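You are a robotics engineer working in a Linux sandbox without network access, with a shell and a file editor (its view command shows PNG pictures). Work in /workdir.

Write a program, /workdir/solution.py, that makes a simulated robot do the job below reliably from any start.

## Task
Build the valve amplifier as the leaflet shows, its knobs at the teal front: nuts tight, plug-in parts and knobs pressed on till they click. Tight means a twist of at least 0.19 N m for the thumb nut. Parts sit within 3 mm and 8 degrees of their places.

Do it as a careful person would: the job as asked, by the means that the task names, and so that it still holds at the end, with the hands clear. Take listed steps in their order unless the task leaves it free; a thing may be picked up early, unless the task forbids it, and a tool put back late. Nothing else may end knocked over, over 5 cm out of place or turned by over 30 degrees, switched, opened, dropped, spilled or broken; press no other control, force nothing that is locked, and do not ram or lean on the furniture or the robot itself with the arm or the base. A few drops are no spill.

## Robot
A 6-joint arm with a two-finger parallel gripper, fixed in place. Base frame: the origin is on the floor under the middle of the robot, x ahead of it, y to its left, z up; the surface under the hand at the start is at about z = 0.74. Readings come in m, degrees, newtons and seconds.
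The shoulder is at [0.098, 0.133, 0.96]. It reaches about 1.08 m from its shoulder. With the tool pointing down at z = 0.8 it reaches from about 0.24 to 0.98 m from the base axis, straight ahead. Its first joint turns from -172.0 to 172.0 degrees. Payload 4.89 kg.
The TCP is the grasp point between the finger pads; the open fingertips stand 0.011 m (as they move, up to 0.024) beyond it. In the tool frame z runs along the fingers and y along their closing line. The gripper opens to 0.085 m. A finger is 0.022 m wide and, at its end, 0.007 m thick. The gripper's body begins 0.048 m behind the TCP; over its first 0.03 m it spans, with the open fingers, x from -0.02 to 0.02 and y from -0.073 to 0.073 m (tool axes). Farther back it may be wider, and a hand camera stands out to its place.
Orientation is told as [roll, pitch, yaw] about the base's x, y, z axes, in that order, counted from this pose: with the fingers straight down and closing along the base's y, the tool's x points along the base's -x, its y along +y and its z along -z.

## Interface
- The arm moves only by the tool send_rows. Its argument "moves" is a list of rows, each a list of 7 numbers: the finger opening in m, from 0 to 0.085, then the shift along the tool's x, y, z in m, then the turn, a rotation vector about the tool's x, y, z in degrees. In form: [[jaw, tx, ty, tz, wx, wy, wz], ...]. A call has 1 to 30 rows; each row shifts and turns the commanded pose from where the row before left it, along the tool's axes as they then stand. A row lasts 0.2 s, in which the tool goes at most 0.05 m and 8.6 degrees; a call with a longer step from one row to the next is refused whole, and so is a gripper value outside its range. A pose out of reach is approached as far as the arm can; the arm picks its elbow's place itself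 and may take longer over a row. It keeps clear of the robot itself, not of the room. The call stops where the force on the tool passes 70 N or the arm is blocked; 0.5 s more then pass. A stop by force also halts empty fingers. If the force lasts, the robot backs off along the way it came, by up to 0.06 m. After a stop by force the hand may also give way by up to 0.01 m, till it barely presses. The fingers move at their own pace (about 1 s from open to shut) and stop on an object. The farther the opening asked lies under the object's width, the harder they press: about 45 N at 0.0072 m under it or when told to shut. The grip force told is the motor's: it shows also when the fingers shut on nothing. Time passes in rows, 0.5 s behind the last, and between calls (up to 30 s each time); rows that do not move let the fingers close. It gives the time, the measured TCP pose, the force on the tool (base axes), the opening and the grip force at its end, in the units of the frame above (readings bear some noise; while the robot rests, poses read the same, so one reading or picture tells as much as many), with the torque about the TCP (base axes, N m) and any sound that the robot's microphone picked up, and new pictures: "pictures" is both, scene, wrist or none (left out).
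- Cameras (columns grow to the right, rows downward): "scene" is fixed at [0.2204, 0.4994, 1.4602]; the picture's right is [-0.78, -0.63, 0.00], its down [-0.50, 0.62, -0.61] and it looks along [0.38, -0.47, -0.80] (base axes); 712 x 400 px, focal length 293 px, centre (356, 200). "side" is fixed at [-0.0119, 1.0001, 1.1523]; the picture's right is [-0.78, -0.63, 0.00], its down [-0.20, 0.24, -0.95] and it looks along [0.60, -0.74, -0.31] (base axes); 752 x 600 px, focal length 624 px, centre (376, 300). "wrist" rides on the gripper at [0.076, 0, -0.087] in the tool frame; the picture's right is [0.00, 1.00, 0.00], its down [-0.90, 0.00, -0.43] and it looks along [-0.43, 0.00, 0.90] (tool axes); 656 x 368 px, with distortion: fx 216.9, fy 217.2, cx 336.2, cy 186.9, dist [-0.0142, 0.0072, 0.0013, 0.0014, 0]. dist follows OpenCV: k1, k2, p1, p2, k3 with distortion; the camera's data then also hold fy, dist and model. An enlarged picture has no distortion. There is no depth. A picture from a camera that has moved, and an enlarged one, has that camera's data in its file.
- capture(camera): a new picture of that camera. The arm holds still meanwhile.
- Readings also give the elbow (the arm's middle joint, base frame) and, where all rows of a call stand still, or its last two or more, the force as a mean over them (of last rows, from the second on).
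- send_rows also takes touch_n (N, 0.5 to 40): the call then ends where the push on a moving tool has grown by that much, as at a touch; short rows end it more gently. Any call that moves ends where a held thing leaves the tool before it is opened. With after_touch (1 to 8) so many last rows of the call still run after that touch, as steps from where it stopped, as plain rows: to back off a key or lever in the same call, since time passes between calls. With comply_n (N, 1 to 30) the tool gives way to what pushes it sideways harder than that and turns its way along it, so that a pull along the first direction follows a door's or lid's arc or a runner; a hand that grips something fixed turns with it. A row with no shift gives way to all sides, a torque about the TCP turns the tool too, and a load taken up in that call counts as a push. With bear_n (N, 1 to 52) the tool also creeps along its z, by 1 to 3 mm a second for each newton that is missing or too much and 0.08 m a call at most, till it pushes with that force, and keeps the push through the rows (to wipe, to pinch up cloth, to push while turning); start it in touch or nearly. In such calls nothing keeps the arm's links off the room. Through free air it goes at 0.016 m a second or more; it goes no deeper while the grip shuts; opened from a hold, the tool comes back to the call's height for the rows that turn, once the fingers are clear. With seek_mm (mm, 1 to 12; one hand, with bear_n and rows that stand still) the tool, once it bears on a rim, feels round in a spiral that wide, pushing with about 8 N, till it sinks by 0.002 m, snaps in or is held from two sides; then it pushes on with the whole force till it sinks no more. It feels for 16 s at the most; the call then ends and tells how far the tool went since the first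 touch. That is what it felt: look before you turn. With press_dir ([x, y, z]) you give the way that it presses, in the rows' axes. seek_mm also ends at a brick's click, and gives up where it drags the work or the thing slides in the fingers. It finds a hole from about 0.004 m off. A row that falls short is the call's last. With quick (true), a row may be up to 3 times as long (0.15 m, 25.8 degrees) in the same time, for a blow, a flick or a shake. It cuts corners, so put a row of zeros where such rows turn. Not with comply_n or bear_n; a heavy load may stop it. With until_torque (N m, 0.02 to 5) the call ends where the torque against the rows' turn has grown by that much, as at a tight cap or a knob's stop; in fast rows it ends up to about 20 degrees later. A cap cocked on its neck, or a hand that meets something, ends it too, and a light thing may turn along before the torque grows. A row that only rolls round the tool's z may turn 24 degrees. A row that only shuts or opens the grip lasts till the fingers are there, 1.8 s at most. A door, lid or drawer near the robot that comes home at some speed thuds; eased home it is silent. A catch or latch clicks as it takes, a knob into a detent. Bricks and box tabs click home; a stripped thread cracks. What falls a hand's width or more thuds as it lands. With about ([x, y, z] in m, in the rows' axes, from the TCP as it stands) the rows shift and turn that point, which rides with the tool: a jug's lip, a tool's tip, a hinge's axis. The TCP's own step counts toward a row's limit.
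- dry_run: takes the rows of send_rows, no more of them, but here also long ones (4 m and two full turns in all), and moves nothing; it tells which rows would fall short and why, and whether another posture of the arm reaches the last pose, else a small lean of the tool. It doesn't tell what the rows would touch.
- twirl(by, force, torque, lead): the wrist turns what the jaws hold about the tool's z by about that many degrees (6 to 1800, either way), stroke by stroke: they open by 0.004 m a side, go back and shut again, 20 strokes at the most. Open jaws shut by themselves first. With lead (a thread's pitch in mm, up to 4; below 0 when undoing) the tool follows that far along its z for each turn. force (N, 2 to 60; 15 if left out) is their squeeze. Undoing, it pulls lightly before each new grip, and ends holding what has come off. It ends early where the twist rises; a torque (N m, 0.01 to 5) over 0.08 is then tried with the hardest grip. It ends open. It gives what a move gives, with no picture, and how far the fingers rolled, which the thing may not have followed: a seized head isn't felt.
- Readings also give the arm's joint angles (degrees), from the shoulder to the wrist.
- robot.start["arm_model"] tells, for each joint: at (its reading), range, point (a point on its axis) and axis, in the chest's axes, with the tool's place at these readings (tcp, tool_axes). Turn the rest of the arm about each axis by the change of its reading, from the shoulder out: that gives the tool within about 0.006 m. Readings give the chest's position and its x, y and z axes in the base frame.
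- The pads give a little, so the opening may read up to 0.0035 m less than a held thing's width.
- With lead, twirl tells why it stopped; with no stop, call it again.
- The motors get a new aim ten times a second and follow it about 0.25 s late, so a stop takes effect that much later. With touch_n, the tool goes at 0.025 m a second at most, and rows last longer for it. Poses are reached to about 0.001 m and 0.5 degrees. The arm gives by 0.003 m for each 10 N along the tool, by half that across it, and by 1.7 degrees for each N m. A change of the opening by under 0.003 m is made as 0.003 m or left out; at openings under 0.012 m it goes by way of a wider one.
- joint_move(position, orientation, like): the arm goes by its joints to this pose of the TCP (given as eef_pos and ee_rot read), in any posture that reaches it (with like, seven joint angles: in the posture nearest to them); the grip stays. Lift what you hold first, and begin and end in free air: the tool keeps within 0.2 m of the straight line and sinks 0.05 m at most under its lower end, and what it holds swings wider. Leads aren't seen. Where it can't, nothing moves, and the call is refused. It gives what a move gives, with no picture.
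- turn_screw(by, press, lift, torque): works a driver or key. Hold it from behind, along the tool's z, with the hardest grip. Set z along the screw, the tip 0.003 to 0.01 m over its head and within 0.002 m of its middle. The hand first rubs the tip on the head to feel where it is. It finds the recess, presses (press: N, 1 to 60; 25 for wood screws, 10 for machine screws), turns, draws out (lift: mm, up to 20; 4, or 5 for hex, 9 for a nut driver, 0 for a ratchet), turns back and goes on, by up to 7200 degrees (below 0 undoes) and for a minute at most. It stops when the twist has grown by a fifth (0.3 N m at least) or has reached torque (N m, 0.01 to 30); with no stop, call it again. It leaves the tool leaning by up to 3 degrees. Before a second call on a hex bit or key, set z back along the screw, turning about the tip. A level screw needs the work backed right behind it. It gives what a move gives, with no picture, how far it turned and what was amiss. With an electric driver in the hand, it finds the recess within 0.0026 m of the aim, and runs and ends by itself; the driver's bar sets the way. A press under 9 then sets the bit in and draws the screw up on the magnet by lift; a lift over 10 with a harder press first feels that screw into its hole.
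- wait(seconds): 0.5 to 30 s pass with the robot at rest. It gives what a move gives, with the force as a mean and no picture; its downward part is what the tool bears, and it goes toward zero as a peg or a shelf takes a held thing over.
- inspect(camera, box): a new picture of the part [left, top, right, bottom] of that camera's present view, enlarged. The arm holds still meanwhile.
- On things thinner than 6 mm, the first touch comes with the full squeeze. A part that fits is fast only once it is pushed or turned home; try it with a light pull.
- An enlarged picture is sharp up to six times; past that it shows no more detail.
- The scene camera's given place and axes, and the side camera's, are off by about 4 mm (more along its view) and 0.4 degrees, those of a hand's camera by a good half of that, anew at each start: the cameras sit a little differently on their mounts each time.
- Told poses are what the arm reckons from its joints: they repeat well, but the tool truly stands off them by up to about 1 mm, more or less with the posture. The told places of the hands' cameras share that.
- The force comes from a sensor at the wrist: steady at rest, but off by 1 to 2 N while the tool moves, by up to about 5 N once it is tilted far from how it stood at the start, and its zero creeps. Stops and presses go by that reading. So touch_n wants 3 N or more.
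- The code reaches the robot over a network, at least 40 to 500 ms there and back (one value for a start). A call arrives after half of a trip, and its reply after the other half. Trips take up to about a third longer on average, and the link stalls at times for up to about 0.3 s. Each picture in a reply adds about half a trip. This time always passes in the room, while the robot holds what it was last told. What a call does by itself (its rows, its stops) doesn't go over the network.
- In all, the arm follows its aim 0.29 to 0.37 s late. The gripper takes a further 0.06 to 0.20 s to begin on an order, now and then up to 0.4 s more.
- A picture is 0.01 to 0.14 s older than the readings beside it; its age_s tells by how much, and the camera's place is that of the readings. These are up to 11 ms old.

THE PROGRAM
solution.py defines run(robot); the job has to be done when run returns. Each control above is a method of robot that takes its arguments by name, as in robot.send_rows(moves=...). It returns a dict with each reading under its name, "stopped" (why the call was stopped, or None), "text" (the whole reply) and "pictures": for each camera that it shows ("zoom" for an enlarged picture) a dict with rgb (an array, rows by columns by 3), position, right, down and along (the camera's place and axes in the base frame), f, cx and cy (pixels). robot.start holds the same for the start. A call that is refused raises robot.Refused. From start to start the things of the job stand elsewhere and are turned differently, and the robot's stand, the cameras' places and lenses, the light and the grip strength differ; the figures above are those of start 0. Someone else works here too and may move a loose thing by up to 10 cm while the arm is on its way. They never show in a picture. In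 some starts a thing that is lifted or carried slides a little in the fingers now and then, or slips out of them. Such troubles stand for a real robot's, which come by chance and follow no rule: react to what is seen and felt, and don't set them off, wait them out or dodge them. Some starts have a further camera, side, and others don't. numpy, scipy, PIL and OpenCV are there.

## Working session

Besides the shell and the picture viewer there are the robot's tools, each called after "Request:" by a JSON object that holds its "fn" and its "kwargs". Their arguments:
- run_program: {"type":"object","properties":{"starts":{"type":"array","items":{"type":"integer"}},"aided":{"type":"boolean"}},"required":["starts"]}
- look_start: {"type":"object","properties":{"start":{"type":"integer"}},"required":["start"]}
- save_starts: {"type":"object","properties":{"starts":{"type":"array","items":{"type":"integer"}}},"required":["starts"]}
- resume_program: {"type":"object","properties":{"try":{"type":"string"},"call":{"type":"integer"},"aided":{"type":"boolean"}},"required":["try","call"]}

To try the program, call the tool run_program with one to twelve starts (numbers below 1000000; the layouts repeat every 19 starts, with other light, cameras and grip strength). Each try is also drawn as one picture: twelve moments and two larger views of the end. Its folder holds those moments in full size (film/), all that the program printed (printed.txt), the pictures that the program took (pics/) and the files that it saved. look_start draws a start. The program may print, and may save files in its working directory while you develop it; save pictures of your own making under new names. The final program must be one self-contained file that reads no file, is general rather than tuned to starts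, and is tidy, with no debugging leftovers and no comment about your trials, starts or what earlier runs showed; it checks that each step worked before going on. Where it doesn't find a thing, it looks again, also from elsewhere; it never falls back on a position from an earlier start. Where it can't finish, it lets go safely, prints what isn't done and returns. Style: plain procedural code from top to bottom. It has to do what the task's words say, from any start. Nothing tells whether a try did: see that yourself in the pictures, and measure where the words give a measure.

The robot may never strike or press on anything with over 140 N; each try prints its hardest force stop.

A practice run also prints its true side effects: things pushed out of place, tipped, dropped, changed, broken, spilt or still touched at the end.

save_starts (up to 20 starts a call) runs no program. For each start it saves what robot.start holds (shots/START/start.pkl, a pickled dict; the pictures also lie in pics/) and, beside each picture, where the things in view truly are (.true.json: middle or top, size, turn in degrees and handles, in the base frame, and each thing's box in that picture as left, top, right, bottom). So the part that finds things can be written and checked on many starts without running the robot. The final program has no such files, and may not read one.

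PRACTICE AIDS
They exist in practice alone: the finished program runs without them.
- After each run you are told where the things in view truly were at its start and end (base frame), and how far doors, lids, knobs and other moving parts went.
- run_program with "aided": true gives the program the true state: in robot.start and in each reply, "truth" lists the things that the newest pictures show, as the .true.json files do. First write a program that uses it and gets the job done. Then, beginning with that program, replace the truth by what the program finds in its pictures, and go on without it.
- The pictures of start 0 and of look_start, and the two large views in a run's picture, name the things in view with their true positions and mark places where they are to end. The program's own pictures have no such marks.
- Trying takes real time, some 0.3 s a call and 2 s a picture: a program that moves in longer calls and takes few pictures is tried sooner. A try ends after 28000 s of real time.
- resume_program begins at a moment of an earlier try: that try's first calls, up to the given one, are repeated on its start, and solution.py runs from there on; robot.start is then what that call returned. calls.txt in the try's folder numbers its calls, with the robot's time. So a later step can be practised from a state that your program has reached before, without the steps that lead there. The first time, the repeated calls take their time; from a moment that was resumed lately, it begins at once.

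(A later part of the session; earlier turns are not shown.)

```bash
cd /workdir; cat dev/p7_job.py
```

```text
# ---------------------------------------------------------------- taking stock

def mounted():
    """The chassis and all that is on it."""
    return [thing for thing in S['things'] if thing['seat'] is not None]


def top_deck():
    """The uppermost of chassis, board and plate in the assembly."""
    return max((thing for thing in mounted() if thing['kind'] in BIG), key=lambda thing: thing['seat'][2, 3])


def on_assembly(thing):
    place = apply(inv(S['chassis']), middle_of(thing['kind'], thing['T'])) if mounted() else np.ones(3)
    return np.all(np.abs(place[:2]) < SOLID['chassis'][0, 5:])


def place_assembly(deck, T):
    """Take the deck's pose as the whole assembly's."""
    S['chassis'] = T @ inv(deck['seat'])
    for thing in mounted():
        thing['T'] = S['chassis'] @ thing['seat']


def locate_kit():
    """The middle of the kit, from the fixed camera and wide pictures of the hand's camera."""
    start, outward = S['robot'].start, np.clip(heading(S['tool'][:3, 3] - S['shoulder']), -60, 60)
    views = [make_view(start['pictures']['scene'], False)]
    for turn in (0, -35, 35):
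        place = apply(yawed((*S['shoulder'][:2], S['table']), outward + turn), (0.62, 0, 0.41))
        if way := sweep(S['aim'], hand_pose(place, outward + turn, 15)):
            views.append(make_view(move(way, pictures='wrist')['pictures']['wrist'], True))
        options = [candidates(kind, UPRIGHT, views, place, 1.0, S['table'] + 12 * MM, 4) for kind in BIG]
        groups = []
        for group in itertools.product(*options):
            places = np.array([T[:3, 3] for _, T in group])
            gaps = [np.linalg.norm(a - b) for a, b in itertools.combinations(places, 2)]
            if min(gaps) > 0.1 and max(gaps) < 0.7:
                groups.append((sum(match for match, _ in group), places.mean(0)))
        merit, centre = max(groups, key=lambda group: group[0], default=(0, place))
        if merit > 1.25:
            break
    log('kit', merit, centre)
    return np.r_[centre[:2], S['table']]


def take_tiles(places):
    """Pictures from high above, one for each bearing and radius."""
    views = []
    for bearing, radius in places:
        lean, ahead = (20, 0.2) if radius > 0.85 else (0, 0.06)
        eye = apply(yawed((*S['shoulder'][:2], S['table']), bearing), (radius - ahead, 0, 0.41))
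        T = hand_pose((0, 0, 0), bearing, lean)
        way = route(S['aim'], at(T, eye - (T @ S['mount'])[:3, 3]))
        if way:
            move(way, OPEN)
            views.append(shoot(np.tile(S['lens']['rgb'].shape[1::-1], 2) * (0.26, 0.055, 0.76, 0.555)))
    return views


def look_all_over():
    """Pictures from high above of the whole workplace, each time from other places."""
    bearing, shift = heading(S['centre'] - S['shoulder']), (0, 0.35, -0.35)[S['surveys'] % 3]
    rings = ((0.38, 1), (0.58, 1.5), (0.78, 1.5), (0.98, 1))
    S['surveys'] += 1
    return take_tiles([(bearing + np.degrees((step + shift) * 0.3 / radius), radius)
                       for k, (radius, span) in enumerate(rings) for step in np.arange(-span, span + 0.1)[::(-1) ** k]])


def survey():
    """Look over the whole workplace and note anew where everything is."""
    if not mounted():
        S['centre'] = locate_kit()
    centre, views = S['centre'], look_all_over()
    S['things'], S['lost'], S['clutter'] = mounted(), {}, []
    if mounted():
        find_assembly(views, 0.3)
    search([*BIG, 'holder'], views, centre, SPAN)
    big = [thing for thing in S['things'] if thing['kind'] in BIG]
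    if not mounted() and big:
        centre = S['centre'] = np.r_[np.mean([thing['T'][:2, 3] for thing in big], 0), S['table']]
        for thing in big:
            slack = (5, 5, 0, 0, 0, 3) if thing['kind'] == 'chassis' else (5, 5, 4, 3, 3, 3)
            thing['T'] = fit(SHAPE[thing['kind']], thing['T'], showing(views, thing['T'][:3, 3], 6), slack, calibrate=True)[0]
        S['rests'] = [(SOLID['rest'], yawed((*thing['T'][:2, 3], S['table']), heading(thing['T'][:3, 0])))
                      for thing in big if thing['T'][2, 3] > S['table'] + 6 * MM]
    map_table(views, centre)
    S['clutter'] = find_leaflet(views, centre)
    search(COUNT, views, centre, SPAN, 3 if mounted() else 1)
    search(COUNT, views, centre, SPAN)
    S['clutter'] += find_clutter(views)
    S['tiles'] = S['tiles'] or [view | {'stock': [dict(thing) for thing in S['things']]} for view in views]


def find_assembly(views, half):
    deck = top_deck()
    floor = lowest(SOLID[deck['kind']], deck['T'])
    found = likely_poses(deck['kind'], [UPRIGHT], views, deck['T'][:3, 3], half, floor, [])
    log('assembly', [item[0] for item in found[:3]])
    if found and found[0][0] > 0.65:
        T = found[0][2]
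        place_assembly(deck, yawed((*T[:2, 3], deck['T'][2, 3]), heading(T[:3, 0])))


def look_around(point):
    """Pictures from high above of what lies within some 0.2 m of a point."""
    bearing, radius = heading(point - S['shoulder']), np.linalg.norm((point - S['shoulder'])[:2])
    return take_tiles([(bearing + np.degrees(side / radius), np.clip(radius + out, 0.36, 1.0))
                       for side, out in ((-0.1, -0.08), (0.1, -0.08), (0.1, 0.08), (-0.1, 0.08))])


def study_assembly():
    """Measure the assembly from all sides; this also tells where the camera truly sits on the hand."""
    deck = top_deck()
    kind = deck['kind']
    views = views_of(deck, ((-150, -10), (-80, 10), (0, -20), (0, 15), (80, 10), (150, -10)), 0.21)
    T = settle(kind, deck['T'], views, 5 * MM, standing(deck), kind == 'chassis')[0]
    before = S['twist'], S['certainty']
    for reach in (3 * MM, 1.5 * MM):
        S['certainty'] = np.linalg.inv(np.linalg.inv(before[1]) + np.diag(np.repeat([0.5, 0.1], 3) ** 2))
        T, score = fit(SHAPE[kind], T, views, (5, 5, 3, 0.3, 0.3, 3), reach, standing(deck), calibrate=True)
    log('study', kind, score, T, S['twist'], [mark_seen(kind, F, views) for F in flips(kind, T)])
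    if score < 0.5:
        S['twist'], S['certainty'] = before
        find_assembly(look_around(T[:3, 3]), 0.25)
        raise Trouble('the assembly is not where it was')
    place_assembly(deck, yawed(T[:3, 3], heading(T[:3, 0])))
    S['table'], S['studied'] = S['chassis'][2, 3], kind


def find_again(kind):
    """Look for a part that has gone: by what has changed since earlier pictures, the nearest first, or else by its colours."""
    point = S['lost'].pop(kind)
    tiles = sorted(S['tiles'], key=lambda view: np.linalg.norm(locate(view, np.array(view['rgb'].shape[1::-1]) / 2, S['table']) - point))
    views, found = [], []
    for batch in (S['sights'] + tiles[:5], tiles[5:]):
        for earlier in batch:
            travel(earlier['tool'], OPEN)
            views.append(mark_changes(kind, shoot(earlier['frame']), earlier))
            snap_pair(views[-1], earlier)
        if kind == 'valve' and any(np.linalg.norm((hole[:3, 3] - point)[:2]) < 0.03 for hole in holes()):
            S['things'] = [thing for thing in S['things'] if thing['kind'] != 'holder']
        search(['holder'], views, point, 0.3)
        found = spots(kind, views)
        log('spots', kind, [(merit, place * 1000) for merit, place in found[:3]])
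        snap_case('spots', views, {'kind': kind, 'point': point})
        if found and found[0][0] > 0.25:
            break
    if found and (found[0][0] > 0.3 or S['doubt'] % 4 < 3):
        place = found[0][1]
        T = outline_poses(kind, place, showing(views, place, 6), 'fresh')[0]
        S['things'].append({'kind': kind, 'T': T, 'seat': None, 'known': False})
        log('found', kind, found[0][0], T)
    else:
        search([kind], views, S['centre'], SPAN)


def loose(kind):
    """The parts of this kind that are still to be used, the best to begin with first; they are looked for if none is known."""
    known = lambda: [thing for thing in S['things'] if thing['kind'] == kind and thing['seat'] is None]
    if kind in S['lost']:
        find_again(kind)
    if not known():
        survey()
    if not known():
        S['lost'][kind] = S['centre']
        raise Trouble(f'no {kind} is to be seen')
    return sorted(known(), key=lambda thing: (not on_assembly(thing), not upright(thing['T']),
                                              np.linalg.norm(thing['T'][:3, 3] - S['tool'][:3, 3])))


# ---------------------------------------------------------------- telling which way round a part is

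def confirm(thing, views, either_way=False):
    """Correct a loose part's pose from close views; it is trouble if the part isn't there."""
    kind, T, others = thing['kind'], thing['T'], standing(thing)
    snap_case('confirm', views, thing)
    T, score = kind == 'valve' and settle_in_holder(T, views) or settle(kind, T, views, 4 * MM, others, either_way, close=True)
    if score < 0.72 and len(views) > 1 and paint_seen(kind, T, views, others) > 0.4:
        U, better = settle_askew(kind, T, views, others)
        log('askew', score, better, U)
        T, score = (U, better) if better > score + 0.03 else (T, score)
    paint = paint_seen(kind, T, views, others)
    log('confirm', kind, score, paint, (middle_of(kind, T) - middle_of(kind, thing['T'])) / MM, T[:3, 2])
    snap(kind, views[0], [(SHAPE[kind], T)], others)
    seated = [(SOLID[other['kind']], other['T']) for other in mounted() if other['kind'] == kind]
    if score < 0.45 or (score < 0.62 and paint < 0.4) or overlaps(kind, T, seated):
        forget(thing)
        raise Trouble(f'the {kind} is not where it was')
    thing['T'] = T


def ink(kind, T, view):
    """The share of a part's top face that is print, and whether its heavier line, the first, lies towards the back."""
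    _, _, _, _, top, a, b = SOLID[kind][0]
    x, y = np.meshgrid(np.linspace(-0.72 * a, 0.72 * a, 70), np.linspace(-0.6 * b, 0.6 * b, 70))
    face = sample(view['smooth'], project(view, apply(T, np.stack([x, y, top + 0 * x], -1)))[0])[..., :2].mean(2)
    paper = cv2.GaussianBlur(cv2.morphologyEx(face, cv2.MORPH_CLOSE, np.ones((15, 15))), (0, 0), 3)
    dark = np.clip((1 - face / paper - 0.04) / 0.08, 0, 1) + 1e-9
    snap_face(face)
    log('ink', dark.mean(), np.average((y - np.average(y, weights=dark)) ** 3, weights=dark) * 1e9, np.average(y, weights=dark) / MM)
    return dark.mean(), np.average((y - np.average(y, weights=dark)) ** 3, weights=dark) < 0


def find_printed_face(thing):
    """The relay's pose with its printed face as the top; where no print shows, the likeliest face that can't be seen."""
    point, unseen = middle_of('relay', thing['T']), []
    options = flips('relay', thing['T'])
    easiest = lambda T: -2 * T[2, 2] - T[:3, 2] @ unit(S['shoulder'] - point)
    for T in sorted(options[::2], key=easiest) + sorted(options[1::2], key=easiest):
        poses = [viewpoint(point, heading(-T[:3, 2]) + off, lean, height, slant) for off in (0, -25, 25) for height in (0.15, 0.19)
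                 for lean, slant in ((0, 45), (-15, 50), (20, 20), (45, 0))]
        if T[2, 2] > 0.7:
            view = views_of(thing, [(0, 0)], 0.17)[0]
        elif T[2, 2] > -0.7 and go_to_see(point, poses, standing(thing)):
            view = look_at(thing, 5 * MM)
        else:
            unseen.append(T)
            continue
        T, score = settle('relay', T, [view], 2 * MM, standing(thing), either_way=False)
        log('relay face', score)
        snap('relayface', view, [(SHAPE['relay'], T)])
        if score > 0.4 and ink('relay', T, view)[0] > 0.03:
            return T
    if not unseen:
        forget(thing)
        raise Trouble('no print shows on the relay')
    return unseen[0]


def identify(thing):
    """Look closely at a part to tell its top and its front."""
    kind = thing['kind']
    plain = kind in ('capacitor', *BLOCKS) and S['doubt'] == 0
    views = views_of(thing, [(0, 0)] if plain else AROUND, 0.22 if kind in BIG else 0.17)
    confirm(thing, views, either_way=True)
    if kind == 'relay' and not (upright(thing['T']) and ink(kind, thing['T'], views[0])[0] > 0.03):
        thing['T'] = find_printed_face(thing)
        views = views_of(thing, [(0, 0)], 0.17) if upright(thing['T']) else views
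    if kind in ('relay', 'transformer') and upright(thing['T']):
        thing['T'] = thing['T'] @ yawed((0, 0, 0), 0 if ink(kind, thing['T'], views[0])[1] else 180)
    thing['known'] = True


# ---------------------------------------------------------------- handling

def seen_in_hand(start, slack, swings=(0,)):
    """The held part's pose in the tool frame as the camera sees it, its score, and the score of the pose started from."""
    thing = S['held']
    shape, thing['T'] = SHAPE[thing['kind']], S['tool'] @ start
    view = look_at(thing, 8 * MM)
    pads = yawed(apply(view['tool'], (0, 0, 0.012)), heading(view['tool'][:3, 1]) - 90)
    fits = [fit(shape, pads @ pose(turn=(0, swing, 0)) @ inv(pads) @ view['tool'] @ start, [view], slack, pivot=pads) for swing in swings]
    T, score = fits[np.argmax([score - 0.005 * abs(swing) for (_, score), swing in zip(fits, swings)])]
    snap('hand', view, [(shape, T)])
    return inv(view['tool']) @ T, score, fit(shape, view['tool'] @ start, [view], np.zeros(6), 0)[1]


def check_grip():
    """See whether the part has slid in the fingers, and allow for it."""
    kind = S['held']['kind']
    leaning = S['tool'][2, 2] > -0.98
    slack = (3, 1, 3, 2, 4, 2) if kind in BIG else (1.5 if leaning else 0.5, 0.3, 4, 0.3, 3, 0.3)
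    seen, score, unmoved = seen_in_hand(S['seen'], slack, (0, -5, 5, -10, 10))
    log('grip', kind, score, unmoved, (middle_of(kind, seen) - middle_of(kind, S['seen'])) / MM, turn_of(seen @ inv(S['seen'])))
    if score > 0.45 and (kind in BIG or score > unmoved + 0.15):
        S['grip'] = seen if kind in BIG else seen @ inv(S['seen']) @ S['grip']
        S['seen'] = seen
    S['held']['T'] = S['tool'] @ S['grip']


def pick(thing, G, width):
    """Grip a part as planned. Gives False if it lay elsewhere than the plan took it to."""
    kind, planned = thing['kind'], thing['T']
    travel(drawn_back(planned, G, 0.06), OPEN)
    confirm(thing, [look_at(thing)])
    grasp, opening = thing['T'] @ G, width + spare()[0]
    if np.linalg.norm((grasp - planned @ G)[:3, 3]) > 6 * MM or room(grasp, opening, standing(thing)) < spare()[1] - 1.5 * MM:
        return False
    ready = drawn_back(thing['T'], G, 0.04)
    move(between(S['aim'], ready) + [ready] * 3, opening)
    if move(between(S['aim'], grasp), touch_n=6)['stopped'] and S['tool'][2, 3] > grasp[2, 3] + 2 * MM:
        forget(thing)
        raise Trouble(f'the fingers met something on the way to the {kind}')
    reply = send([S['aim']], 0)
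    log('shut', kind, reply['width'] / MM, width / MM, reply['grip_force'], reply['contact_force'])
    if not (0.7 * width if S['cramped'] else width - 4 * MM) < reply['width'] < width + 2.5 * MM:
        send([S['aim']], opening)
        forget(thing)
        raise Trouble(f'the fingers did not close on the {kind}')
    miss = inv(grasp) @ S['tool']
    S['held'], S['width'], S['grip'] = thing, reply['width'], inv(G @ pose(miss[:3, 3] * (1, 0, 1), turn_of(miss) * (0, 1, 0)))
    S['picked'] = thing['T'], S['grip']
    S['seen'], score, _ = seen_in_hand(S['grip'], (3, 1.5, 3, 1.5, 3, 1.5))
    log('held', score, (middle_of(kind, S['seen']) - middle_of(kind, S['grip'])) / MM, turn_of(S['seen'] @ inv(S['grip'])))
    return True


def lift(height):
    """Rise; a small part that stands is drawn along its own axis, for it may stand in a hole."""
    T = S['tool'] @ S['grip'] if S['held'] and S['held']['kind'] not in BIG else np.eye(4)
    move(between(S['aim'], at(S['aim'], S['aim'][:3, 3] + height * (T[:3, 2] if upright(T) else UP)), 0.01))


def height_above(goal):
    return (middle_of(S['held']['kind'], S['tool'] @ S['grip']) - middle_of(S['held']['kind'], goal))[2]


def lower(goal, force=5):
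    """Lower the held part straight down till it touches. Gives its height above the goal."""
    move(between(S['aim'], raised(S['aim'], -max(0, height_above(goal)) - 8 * MM), 2 * MM), touch_n=force)
    log('lower', height_above(goal) / MM, S['reply']['contact_force'], S['reply']['stopped'] is not None)
    return height_above(goal)


def press(goal, force, **options):
    """Push the held part down with a force. Gives its height above the goal."""
    move([S['aim']] * 5, bear_n=force, press_dir=(-S['aim'][2, :3]).tolist(), **options)
    log('press', force, options, inv(goal) @ S['tool'] @ S['grip'], S['reply']['contact_force'], S['clicked'], S['reply']['stopped'])
    return height_above(goal)


def release(by):
    """Open the fingers and rise."""
    thing, S['held'] = S['held'], None
    thing['T'] = S['tool'] @ S['grip']
    send([S['aim']], S['width'] + by)
    move(between(S['aim'], raised(S['aim'], 0.06), 0.02))


def set_down(goal):
    """Put the held part on the table."""
    thing = S['held']
    travel(raised(goal, 0.018) @ inv(S['grip']))
    if lower(goal, 4) > 9 * MM:
        S['clutter'].append((SOLID[thing['kind']], goal))
        raise Trouble('the place on the table is taken')
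    release(16 * MM)
    thing['T'], thing['known'] = at(goal, (*thing['T'][:2, 3], goal[2, 3])), False


def park():
    """Put the held part down the way up that it was found: where it came from, or else on the bare table."""
    thing, (origin, S['grip']) = S['held'], S['picked']
    goals = [goal for goal, _ in sorted(free_poses(thing, squared_up(origin), S['tool'][:3, 3]), key=lambda item: item[1])]
    awkward = thing['kind'] == 'valve' or gap(SOLID[thing['kind']], origin, [(SOLID[t['kind']], t['T']) for t in mounted()]) < 5 * MM
    for goal in goals + [origin] if awkward or S['doubt'] > 2 else [origin]:
        hand = goal @ inv(S['grip'])
        if goal is origin or room(hand, S['width'] + 16 * MM, standing(thing)) > MM and solve_arm(raised(hand, 0.09)):
            return set_down(goal)


def check_assembly(seat, hover):
    """With a part in the hand, see where the assembly now is; a large part is held aside for that."""
    deck, thing = top_deck(), S['held']
    if thing['kind'] in BIG:
        points = apply(deck['T'], outline(SOLID[deck['kind']].tobytes())[0][::4])
        options = [raised(hover @ pose((x, y, 0)), z) for x in (0, -0.06, 0.06) for y in (-0.17, -0.12, 0.12, 0.17) for z in (0.03, 0.08)]
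        options = [T for T in options if room(T, S['width'], standing(thing)) > 0.01 and gap(SOLID[thing['kind']], T @ S['grip'], standing(thing)) > 0.01]
        lens = dict(S['lens'], centre=np.array([S['lens']['cx'], S['lens']['cy']]), on_hand=True, opening=S['width'])
        sight = lambda T: in_sight(dict(lens, told=T @ S['mount'], tool=T), points, [(SOLID[thing['kind']], T @ S['grip'])]).mean()
        hover = max(options, key=sight, default=hover)
    travel(hover)
    thing['T'] = S['tool'] @ S['grip']
    view = look_at(deck)
    T, score = fit(SHAPE[deck['kind']], deck['T'], [view], (3, 3, 0, 0, 0, 2), others=standing(deck))
    shift = np.linalg.norm((T @ inv(deck['seat']) @ seat - S['chassis'] @ seat)[:3, 3])
    log('deck', score, inv(deck['T']) @ T)
    snap('deck', view, [(SHAPE[deck['kind']], T)], standing(deck))
    if score < 0.5 or shift > 3 * MM:
        S['studied'] = None
        raise Trouble('the assembly has moved')
    if thing['kind'] not in BIG:
        place_assembly(deck, T)


def tighten(nut, goal):
    """Start a nut on its thread with one long turn, then run it down. The hand is set right after every few strokes."""
    wrist = S['reply']['joint angles'][-1]
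    turned = lambda angle: S['aim'] @ S['grip'] @ yawed((0, 0, 0), -angle) @ inv(S['grip'])
    hand = at(turned(-wrist), (*(S['aim'] @ S['grip'])[:2, 3], (goal @ inv(S['grip']))[2, 3] + 1.5 * MM))
    move([turned(angle) for angle in np.arange(0, max(1, 165 - wrist), 8)], bear_n=4)
    log('started', height_above(goal) / MM, S['reply']['contact_force'], S['reply']['stopped'])
    S['held'], stop, tight = None, None, False
    for _ in range(12):
        send([S['aim']], S['width'] + 9 * MM)
        move(between(S['aim'], hand, 2 * MM), touch_n=8)
        if 'torque' in str(stop):
            view = look(middle_of('nut', goal), 0.025)
            T, score = fit(SHAPE['nut'], goal, [view], (0.3, 0.3, 5, 1, 1, 0))
            log('nut', score, inv(goal) @ T)
            snap('nut', view, [(SHAPE['nut'], T)])
            tight = score > 0.45 and T[2, 3] < goal[2, 3] + 2 * MM
        if tight:
            break
        reply = note(S['robot'].twirl(by=450, force=15, torque=NUT_TORQUE, lead=0.9))
        S['aim'], S['jaw'], stop = S['tool'], reply['width'], reply['stopped']
        log('twirl', reply.get('fingers rolled'), stop, inv(hand) @ S['tool'], reply['width'] / MM)
        if reply['width'] < S['width']:
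            break
    send([S['aim']], S['width'] + 9 * MM)
    move(between(S['aim'], raised(S['aim'], 0.06), 0.02))
    if not tight:
        nut['T'] = goal
        forget(nut)
        raise Trouble('the nut did not run down tight')


def push_home(kind, goal):
    """Lower the held part and work it down for as long as it gets deeper. Gives True once it is home."""
    entry, before, S['clicked'] = FITS[kind][1] * MM, np.inf, False
    for _ in range(4):
        height = lower(goal)
        if kind in CLICKING and not S['clicked']:
            height = press(goal, 10)
        if height < entry or S['clicked'] or height > before - 0.7 * MM:
            break
        before = height
        press(goal, 10, seek_mm=4)
        if np.linalg.norm((S['tool'] @ S['grip'] - goal)[:2, 3]) > 7 * MM:
            return False
    for force in (36, 45) if kind in CLICKING and height < entry else ():
        if not S['clicked']:
            press(goal, force)
    return S['clicked'] if kind in CLICKING else height < entry


def on_seat(kind, goal):
    """Whether the held part stands on its seat already."""
    T = inv(goal) @ S['tool'] @ S['grip']
    return np.hypot(*T[:2, 3]) < 3 * MM and T[2, 2] > 0.99 and (kind in ROUND or T[0, 0] > 0.99)


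def insert(thing, seat):
    """Bring the held part over its seat and put it home."""
    kind, hover, goal = thing['kind'], FITS[thing['kind']][0] * MM, S['chassis'] @ seat
    if kind == 'nut' and (arm := solve_arm(goal @ inv(S['grip']))):
        seat = seat @ yawed((0, 0, 0), arm[0][5] + 160)
    home = on_seat(kind, goal) and push_home(kind, goal)
    for _ in range(2):
        if not home:
            lift(0.04)
            check_assembly(seat, raised(S['chassis'] @ seat, hover) @ inv(S['grip']))
            goal = S['chassis'] @ seat
            travel(raised(goal, hover) @ inv(S['grip']))
            check_grip()
            move(between(S['aim'], raised(goal, hover - 5 * MM) @ inv(S['grip'])))
            home = push_home(kind, goal)
    if not home:
        raise Trouble(f'the {kind} does not go home')
    if kind in CLICKING:
        move([S['aim']] * 3, bear_n=2)
    if kind == 'nut':
        tighten(thing, goal)
    else:
        release(12 * MM if kind in BIG else 6 * MM)
    thing['seat'], thing['T'] = seat, S['chassis'] @ seat


# ---------------------------------------------------------------- the job

def advance(kind):
    """Do the next thing that brings a part of this kind to its seat. Gives True once it is there."""
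    if not mounted():
        chassis = loose('chassis')[0]
        chassis['seat'], S['chassis'] = np.eye(4), chassis['T']
    if S['studied'] is None or S['studied'] == 'chassis' != top_deck()['kind']:
        study_assembly()
    S['sights'] = S['sights'] or views_of(top_deck(), AROUND, 0.24, 30 * MM)
    things = loose(kind)
    things = things[:1] if on_assembly(things[0]) else things
    for S['cramped'], thing in itertools.product((False, True), things):
        if not thing['known']:
            identify(thing)
        if choice := next_move(thing, S['chassis'] @ S['seat']):
            break
    else:
        thing, choice = things[0], rescue(things[0])
    if choice is None:
        forget(thing)
        raise Trouble(f'the {kind} cannot be gripped where it lies')
    G, width, goal, direct = choice
    log('plan', kind, direct, G, goal)
    if not pick(thing, G, width):
        return False
    if direct:
        insert(thing, inv(S['chassis']) @ goal)
    else:
        lift(0.04)
        set_down(goal)
    return direct


def back_off():
    """Get the hand clear and empty after trouble."""
    lift(np.clip(0.13 - lowest(hand_shape(OPEN), S['aim']), 0, 0.07))
    if S['held']:
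        park()


def install(kind, seat):
    """Do one step of the leaflet, starting anew after trouble. Gives True once it is done."""
    S['sights'] = S['sights'] if kind == S['step'] and missing(kind) else []
    S['step'], S['seat'], S['doubt'], troubled = kind, seat, 0, False
    for _ in range(24):
        try:
            if troubled:
                back_off()
            troubled = False
            if advance(kind):
                return True
        except Exception as trouble:
            print(f'{kind}: {trouble}')
            log('trouble', trouble)
            S['doubt'], troubled = S['doubt'] + 1, True
            if S['doubt'] > 11:
                break
    return False


def withdraw():
    """Put down whatever is still in the hand and take the hand clear."""
    if S['held']:
        drop = lowest(SOLID[S['held']['kind']], S['tool'] @ S['grip'])
        send(between(S['aim'], raised(S['aim'], -drop - 5 * MM), 0.01), touch_n=5)
        send([S['aim']], S['width'] + 16 * MM)
    send(between(S['aim'], raised(S['aim'], 0.1)))


def run(robot):
    S.clear()
    S.update(robot=robot, things=[], clutter=[], rests=[], lost={}, refuted=[], held=None, jaw=OPEN, table=0.74, centre=None,
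             tint=np.array([85.0, 115.0, 140.0]), twist=np.eye(4), certainty=np.diag(np.array([1.5, 1.5, 4, 0.4, 0.4, 0.4]) ** -2.0),
             looks=1, surveys=0, tiles=[], studied=None, step=None, dice=np.random.default_rng(0))
    learn_arm(robot.start)
    note(robot.start)
    steps = list(STEPS)
    while steps and install(steps[0][0], pose(np.array(steps[0][1:]) * MM)):
        log('DONE', steps[0][0])
        steps.pop(0)
    withdraw()
    print('Not done: ' + ', '.join(step[0] for step in steps) if steps else 'The amplifier is built.')
```

```bash
cd /workdir; cat dev/p1_motion.py dev/p4_parts.py
```

```text
import functools
import itertools

import cv2
import numpy as np
from scipy import ndimage
from scipy.spatial.transform import Rotation

MM = 0.001
UP = np.array([0.0, 0.0, 1.0])
DOWN = np.diag([-1.0, 1.0, -1.0, 1.0])
OPEN = 0.085

S = {}


class Trouble(Exception):
    """A step did not go as expected and has to start anew."""


# ---------------------------------------------------------------- poses

def pose(position=(0, 0, 0), turn=(0, 0, 0)):
    """A 4x4 pose from a position and a rotation vector in degrees."""
    T = np.eye(4)
    T[:3, :3] = cv2.Rodrigues(np.radians(np.array(turn, float)))[0]
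    T[:3, 3] = position
    return T


def turn_of(T):
    return Rotation.from_matrix(T[:3, :3]).as_rotvec(degrees=True)


def inv(T):
    return np.linalg.inv(T)


def apply(T, points):
    return np.asarray(points, float) @ T[:3, :3].T + T[:3, 3]


def at(T, position):
    T = T.copy()
    T[:3, 3] = position
    return T


def raised(T, height):
    return at(T, T[:3, 3] + height * UP)


def yawed(position, yaw):
    return pose(position, (0, 0, yaw))


def heading(vector):
    return np.degrees(np.arctan2(vector[1], vector[0]))


def wrap(angle):
    return (angle + 180) % 360 - 180


def unit(vector):
    return vector / np.linalg.norm(vector, axis=-1, keepdims=True)


def hand_pose(position, yaw, lean=0.0):
    """Fingers down, the camera looking towards yaw; a lean swings the fingertips that way."""
    return yawed(position, yaw) @ pose(turn=(0, -lean, 0)) @ DOWN


# ---------------------------------------------------------------- the arm

def learn_arm(start):
    model = start['arm_model']
    point = np.array(model['point']) + start['chest position']
    side = np.array(model['axis'][1])
    flat = lambda v: np.linalg.norm(v - (v @ side) * side)
    S['shoulder'] = point[0]
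    S['upper'], S['fore'] = flat(point[3] - point[1]), flat(point[4] - point[3])
    S['wrist'] = abs((point[6] - point[5]) @ model['axis'][5])
    S['offset'] = (point[6] - point[0]) @ side
    S['tool_length'] = (np.array(model['tcp']) - model['point'][5]) @ model['axis'][6]
    S['limits'] = np.array(model['range'])[[0, 1, 3, 4, 5, 6]]
    tool = np.eye(4)
    tool[:3, :3] = Rotation.from_matrix(np.array(start['chest axes']).T @ np.array(model['tool_axes']).T).as_matrix()
    tool[:3, 3] = start['eef_pos']
    S['mount'] = inv(tool) @ told_camera(start['pictures']['wrist'])
    S['aim'], S['lens'] = tool, start['pictures']['wrist']


def solve_arm(T):
    """Joint angles for a tool pose and the points that the forearm and wrist pass through, or None."""
    z = T[:3, 2]
    centre = T[:3, 3] - S['tool_length'] * z - S['shoulder']
    radius = np.hypot(*centre[:2])
    if radius < S['offset'] + 0.1:
        return None
    q1 = np.arctan2(centre[1], centre[0]) - np.arcsin(S['offset'] / radius)
    out, side = np.array([np.cos(q1), np.sin(q1), 0]), np.array([-np.sin(q1), np.cos(q1), 0])
    link = unit(np.cross(z, side))
    wrist = centre - S['wrist'] * link
    a, b, u, v = S['upper'], S['fore'], wrist @ out, wrist[2]
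    bend = (u * u + v * v - a * a - b * b) / (2 * a * b)
    if not -0.85 < bend < 0.975:
        return None
    q3 = np.arccos(bend)
    q2 = np.arctan2(u, v) - np.arctan2(b * np.sin(q3), a + b * bend)
    q = np.degrees([q1, q2, q3, q2 + q3 + np.arctan2(link[2], link @ out), np.arccos(side @ z),
                    np.arctan2(link @ T[:3, 1], -link @ T[:3, 0])])
    if np.any(q < S['limits'][:, 0] + 4) or np.any(q > S['limits'][:, 1] - 4) or abs(q[4] - 90) > 62:
        return None
    elbow, end = a * (np.sin(q2) * out + np.cos(q2) * UP), u * out + v * UP
    chain = np.array([end + k * (elbow - end) for k in (0.45, 0.3, 0.15, 0)] + [(end + wrist) / 2, wrist, centre, centre + 0.07 * z])
    near_stand = (np.hypot(chain[:, 0], chain[:, 1]) < 0.29) & (chain[:, 2] < -0.03)
    near_mast = not -104 < q[0] < np.interp(q[1], (-20, -10, 0), (28, 80, 110))
    return None if near_stand.any() or near_mast else (q, chain + S['shoulder'])


def note(reply):
    """Keep the newest readings."""
    if 'eef_pos' in reply:
        S['reply'] = reply
        S['tool'] = np.eye(4)
        S['tool'][:3, :3] = Rotation.from_euler('xyz', reply['ee_rot'], degrees=True).as_matrix() @ DOWN[:3, :3]
        S['tool'][:3, 3] = reply['eef_pos']
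        S['clicked'] = S.get('clicked') or any(word in str(reply.get('heard')) for word in ('snap', 'click'))
    return reply


def send(poses, jaw=None, **options):
    """Drive through the poses, one row for each, and keep track of the commanded pose."""
    S['jaw'] = S['jaw'] if jaw is None else float(np.clip(jaw, 0, OPEN))
    way = [S['aim']] + poses
    steps = [inv(A) @ B for A, B in zip(way, poses)]
    rows = [[S['jaw'], *np.round(step[:3, 3], 6).tolist(), *np.round(turn_of(step), 4).tolist()] for step in steps]
    for first in range(0, len(rows), 30):
        reply = note(S['robot'].send_rows(moves=rows[first:first + 30], **options))
        if reply['stopped'] or 'out of reach' in reply['text']:
            break
    aim = way[-1]
    if reply['stopped'] or 'bear_n' in options:
        along = unit(way[-1][:3, 3] - way[0][:3, 3] + 1e-9 * aim[:3, 2])
        aim = at(aim, aim[:3, 3] + along * (along @ (S['tool'] - aim)[:3, 3]))
    miss = inv(aim) @ S['tool']
    if 'seek_mm' in options or np.linalg.norm(miss[:3, 3]) > 1.3 * MM or np.linalg.norm(turn_of(miss)) > 0.8:
        S['aim'] = S['tool']
    else:
        S['aim'] = aim @ pose(0.25 * miss[:3, 3], 0.25 * turn_of(miss))
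    return reply


def between(A, B, step=0.04, turn=7.5):
    """Poses on the straight way from A to B."""
    rotation = turn_of(inv(A) @ B)
    shift = B[:3, 3] - A[:3, 3]
    n = int(max(1, np.ceil(np.linalg.norm(shift) / step), np.ceil(np.linalg.norm(rotation) / turn)))
    return [at(A @ pose(turn=rotation * k / n), A[:3, 3] + shift * k / n) for k in range(1, n + 1)]


def sweep(A, B, step=0.045):
    """Poses on an arc about the robot from A to B, turning the way that the wrist allows, or None."""
    ends = solve_arm(A), solve_arm(B)
    if ends[1] is None:
        return None
    a, b = A[:3, 3] - S['shoulder'], B[:3, 3] - S['shoulder']
    swing = wrap(heading(b) - heading(a))
    change = B[:3, :3] @ A[:3, :3].T
    spin = np.degrees(np.arctan2(change[1, 0] - change[0, 1], change[0, 0] + change[1, 1]))
    if ends[0] is not None:
        spin += 360 * np.round(((ends[1][0] - ends[0][0]) @ [1, 0, 0, 0, 0, -1] - spin) / 360)
    rest = turn_of(inv(A) @ yawed((0, 0, 0), -spin) @ B)
    ra, rb = np.hypot(*a[:2]), np.hypot(*b[:2])
    length = np.linalg.norm([max(ra, rb) * np.radians(swing), rb - ra, b[2] - a[2]])
    n = int(max(1, np.ceil(length / step), np.ceil((abs(spin) + np.linalg.norm(rest)) / 8.3)))
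    poses = []
    for t in np.arange(1, n + 1) / n:
        angle, radius = np.radians(heading(a) + t * swing), ra + t * (rb - ra)
        place = S['shoulder'] + [radius * np.cos(angle), radius * np.sin(angle), a[2] + t * (b[2] - a[2])]
        poses.append(at(yawed((0, 0, 0), t * spin) @ A @ pose(turn=t * rest), place))
    return poses


# ---------------------------------------------------------------- cameras

def told_camera(picture):
    T = np.eye(4)
    T[:3, :3] = Rotation.from_matrix(np.array([picture['right'], picture['down'], picture['along']]).T).as_matrix()
    T[:3, 3] = picture['position']
    return T


# ---------------------------------------------------------------- the kit (mm; the front is towards -y)

STUDS = [(-81, -48), (81, -48), (-81, 48), (81, 48)]
SHAFTS = [(-36, -39), (0, -39), (36, -39)]
SOCKETS = [(-25, -1), (25, -1)]
CANS = [(-50, 33), (50, 33)]
FRAMES = {'transformer': (0, 37, 42, 30), 'relay': (-65, -9, 20, 27), 'regulator': (65, -9, 16, 30)}

SHAPE = {kind: np.array(prisms) for kind, prisms in {
    'chassis': [box(0, 0, 0, 16.2, 188.3, 122.5), box(0, -63.2, 1.5, 10.5, 190, 3.2)]
               + [rod(x, y, *size) for x, y in STUDS for size in ((16.2, 22.5, 10), (22.5, 69.7, 5.7), (71, 71, 4))],
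    'board': [box(0, 0, -1.7, -0.3, 179.6, 115.6)]
             + [rod(x, y, 0, 0, 8.2) for x, y in STUDS]
             + [rod(x, y, *size) for x, y in CANS for size in ((0, 5, 27.6), (5, 5, 22.8))]
             + [box(x, y, low, 5, w + rim, d + rim) for x, y, w, d in FRAMES.values() for low, rim in ((0, 5.6), (5, 0.8))]
             + [rod(x, y, *size) for x, y in SOCKETS for size in ((0, 21, 26.8), (21, 21, 23))]
             + [box(x, y, 0, 9.5, 16, 16) for x, y in SHAFTS]
             + [rod(x, y, *size) for x, y in SHAFTS for size in ((9.5, 48.3, 6), (49.5, 49.5, 4.2))],
    'plate': [box(0, 0, -3, -0.25, 189.65, 123.8), box(0, 31.6, 0, 18, 55, 15.4), box(0, -59, 0, 0, 186, 3.2)]
             + [rod(x, y, 0, 0, size) for places, size in ((STUDS, 7.4), (SHAFTS, 9), (SOCKETS, 26)) for x, y in places],
    'capacitor': [rod(0, 0, 0, 28.1, 21.7), rod(0, 0, 18.5, 21.5, 21.95)],
    'transformer': [box(0, 0, 0.8, 27.7, 41.1, 29.1), box(0, -0.2, 28.5, 28.5, 34, 22)],
    'regulator': [box(0, 0, 0.2, 8.9, 15.6, 29.6), box(0, 0, 9, 29, 4, 28.4)]
                 + [box(0, y, 9, 29, 15.8, 1.4) for y in np.linspace(-14.2, 14.2, 8)],
    'relay': [box(0, 0, 0.3, 25.7, 19.4, 26.6)],
    'sleeve': [rod(0, 0, 0.4, 34, 15), rod(0, 0, 34, 34, 6.8)],
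    'nut': [rod(0, 0, 4.2, 13.6, 24.4), rod(0, 0, 13.6, 13.6, 6.8), rod(0, 0, 0, 0, 14)],
    'knob': [rod(0, 0, 1.2, 15.4, 21), rod(0, 0, 16.6, 16.6, 18.6), rod(0, 0, 0.3, 0.3, 8.6)],
    'valve': [rod(0, 0, 8, 53, 21.9, BULB), rod(0, 0, 17.7, 18.3, 19), rod(0, 0, 46.3, 46.9, 19), rod(0, 0, 55.5, 55.5, 15.5),
              rod(0, 0, 64, 68.2, 3.1)],
    'holder': [box(0, 0, 0.6, 21.5, 89.6, 35.6), rod(-27, 0, 21.5, 21.5, 23.3), rod(27, 0, 21.5, 21.5, 23.3)]
              + [rod(x, 0, 22, 59, 22) for x in (-27, 27)],
    'leaflet': [box(0, 153.5, -2, 0, 429, 307)],
    'hem': [box(0, 0, 0, 12, 424, 10)],
    'rest': [box(-50, 0, 0, 15, 14, 92), box(50, 0, 0, 15, 14, 92), box(0, 0, 0, 15, 90, 18)],
}.items()}
SOLID = {kind: shape[shape[:, 4] > shape[:, 3]] for kind, shape in SHAPE.items()}
SOLID.update({kind: np.array([prism]) for kind, prism in {
    'capacitor': rod(0, 0, 0, 28.5, 22), 'transformer': box(0, 0, 0, 28, 42, 30), 'regulator': box(0, 0, 0, 29, 16, 30),
    'relay': box(0, 0, 0, 26, 20, 27), 'sleeve': rod(0, 0, 0, 34, 15), 'nut': rod(0, 0, 0, 13.6, 24.4),
    'knob': rod(0, 0, 0, 16.5, 21), 'valve': rod(0, 0, 0, 68, 22), 'holder': box(0, 0, 0, 21.5, 90, 36)}.items()})

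COUNT = {'chassis': 1, 'board': 1, 'plate': 1, 'holder': 1, 'capacitor': 2, 'transformer': 1, 'regulator': 1, 'relay': 1,
         'sleeve': 4, 'nut': 4, 'knob': 3, 'valve': 2}
BIG = ('chassis', 'board', 'plate')
UPRIGHT, ON_SIDE, ON_END, UPSIDE_DOWN = (0, 0, 0), (0, 90, 0), (90, 0, 0), (180, 0, 0)
# The ways in which a part may rest, the likeliest first.
ATTITUDES = {kind: [UPRIGHT] for kind in COUNT} | {
    'capacitor': [ON_SIDE, UPRIGHT], 'transformer': [UPRIGHT, ON_SIDE], 'regulator': [ON_SIDE, UPRIGHT],
    'relay': [ON_SIDE, UPRIGHT], 'sleeve': [UPRIGHT, ON_SIDE], 'nut': [UPRIGHT, UPSIDE_DOWN, ON_SIDE],
    'knob': [UPRIGHT, UPSIDE_DOWN, ON_SIDE], 'valve': [ON_SIDE, UPRIGHT]}
BLOCKS = ('transformer', 'regulator', 'relay')
ROUND = ('capacitor', 'sleeve', 'nut', 'knob', 'valve')

# Where a part is held: x, y and height of the fingertips, and its widths along x and y there.
GRIP = {
    'board': [(x, y, tip, 26.8, 26.8) for x, y in SOCKETS for tip in (7, 12)] + [(*SHAFTS[k], 27, 6, 6) for k in (0, 2)],
    'plate': [(0, 32, 3, 56, 16)],
    'capacitor': [(0, 0, 12, 22, 22)], 'transformer': [(0, 0, 11, 42, 30)], 'regulator': [(0, 0, 15, 16, 28.5)],
    'relay': [(0, 0, 13, 20, 27)], 'sleeve': [(0, 0, 17, 15, 15)], 'nut': [(0, 0, 3.5, 24.4, 24.4)],
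    'knob': [(0, 0, 4, 21, 21)], 'valve': [(0, 0, 40, 22, 22)],
}

# The leaflet's steps: each part and its seat on the chassis.
STEPS = ([('board', 0, 0, 25)] + [('capacitor', x, y, 25) for x, y in CANS]
         + [(kind, *FRAMES[kind][:2], 25) for kind in BLOCKS]
         + [('sleeve', x, y, 25) for x, y in STUDS] + [('plate', 0, 0, 62)] + [('nut', x, y, 61) for x, y in STUDS]
         + [('valve', x, y, 25) for x, y in SOCKETS] + [('knob', x, y, 63) for x, y in SHAFTS])
CLICKING = ('capacitor', 'transformer', 'regulator', 'relay', 'valve', 'knob')
# How high above its seat a part is brought, and below what height it has surely entered.
FITS = {'board': (62, 2.5), 'capacitor': (40, 4.3), 'transformer': (40, 4), 'regulator': (40, 4), 'relay': (40, 4),
        'sleeve': (60, 3), 'plate': (30, 2.5), 'nut': (25, 11), 'valve': (52, 8), 'knob': (30, 7)}
NUT_TORQUE = 0.26
```

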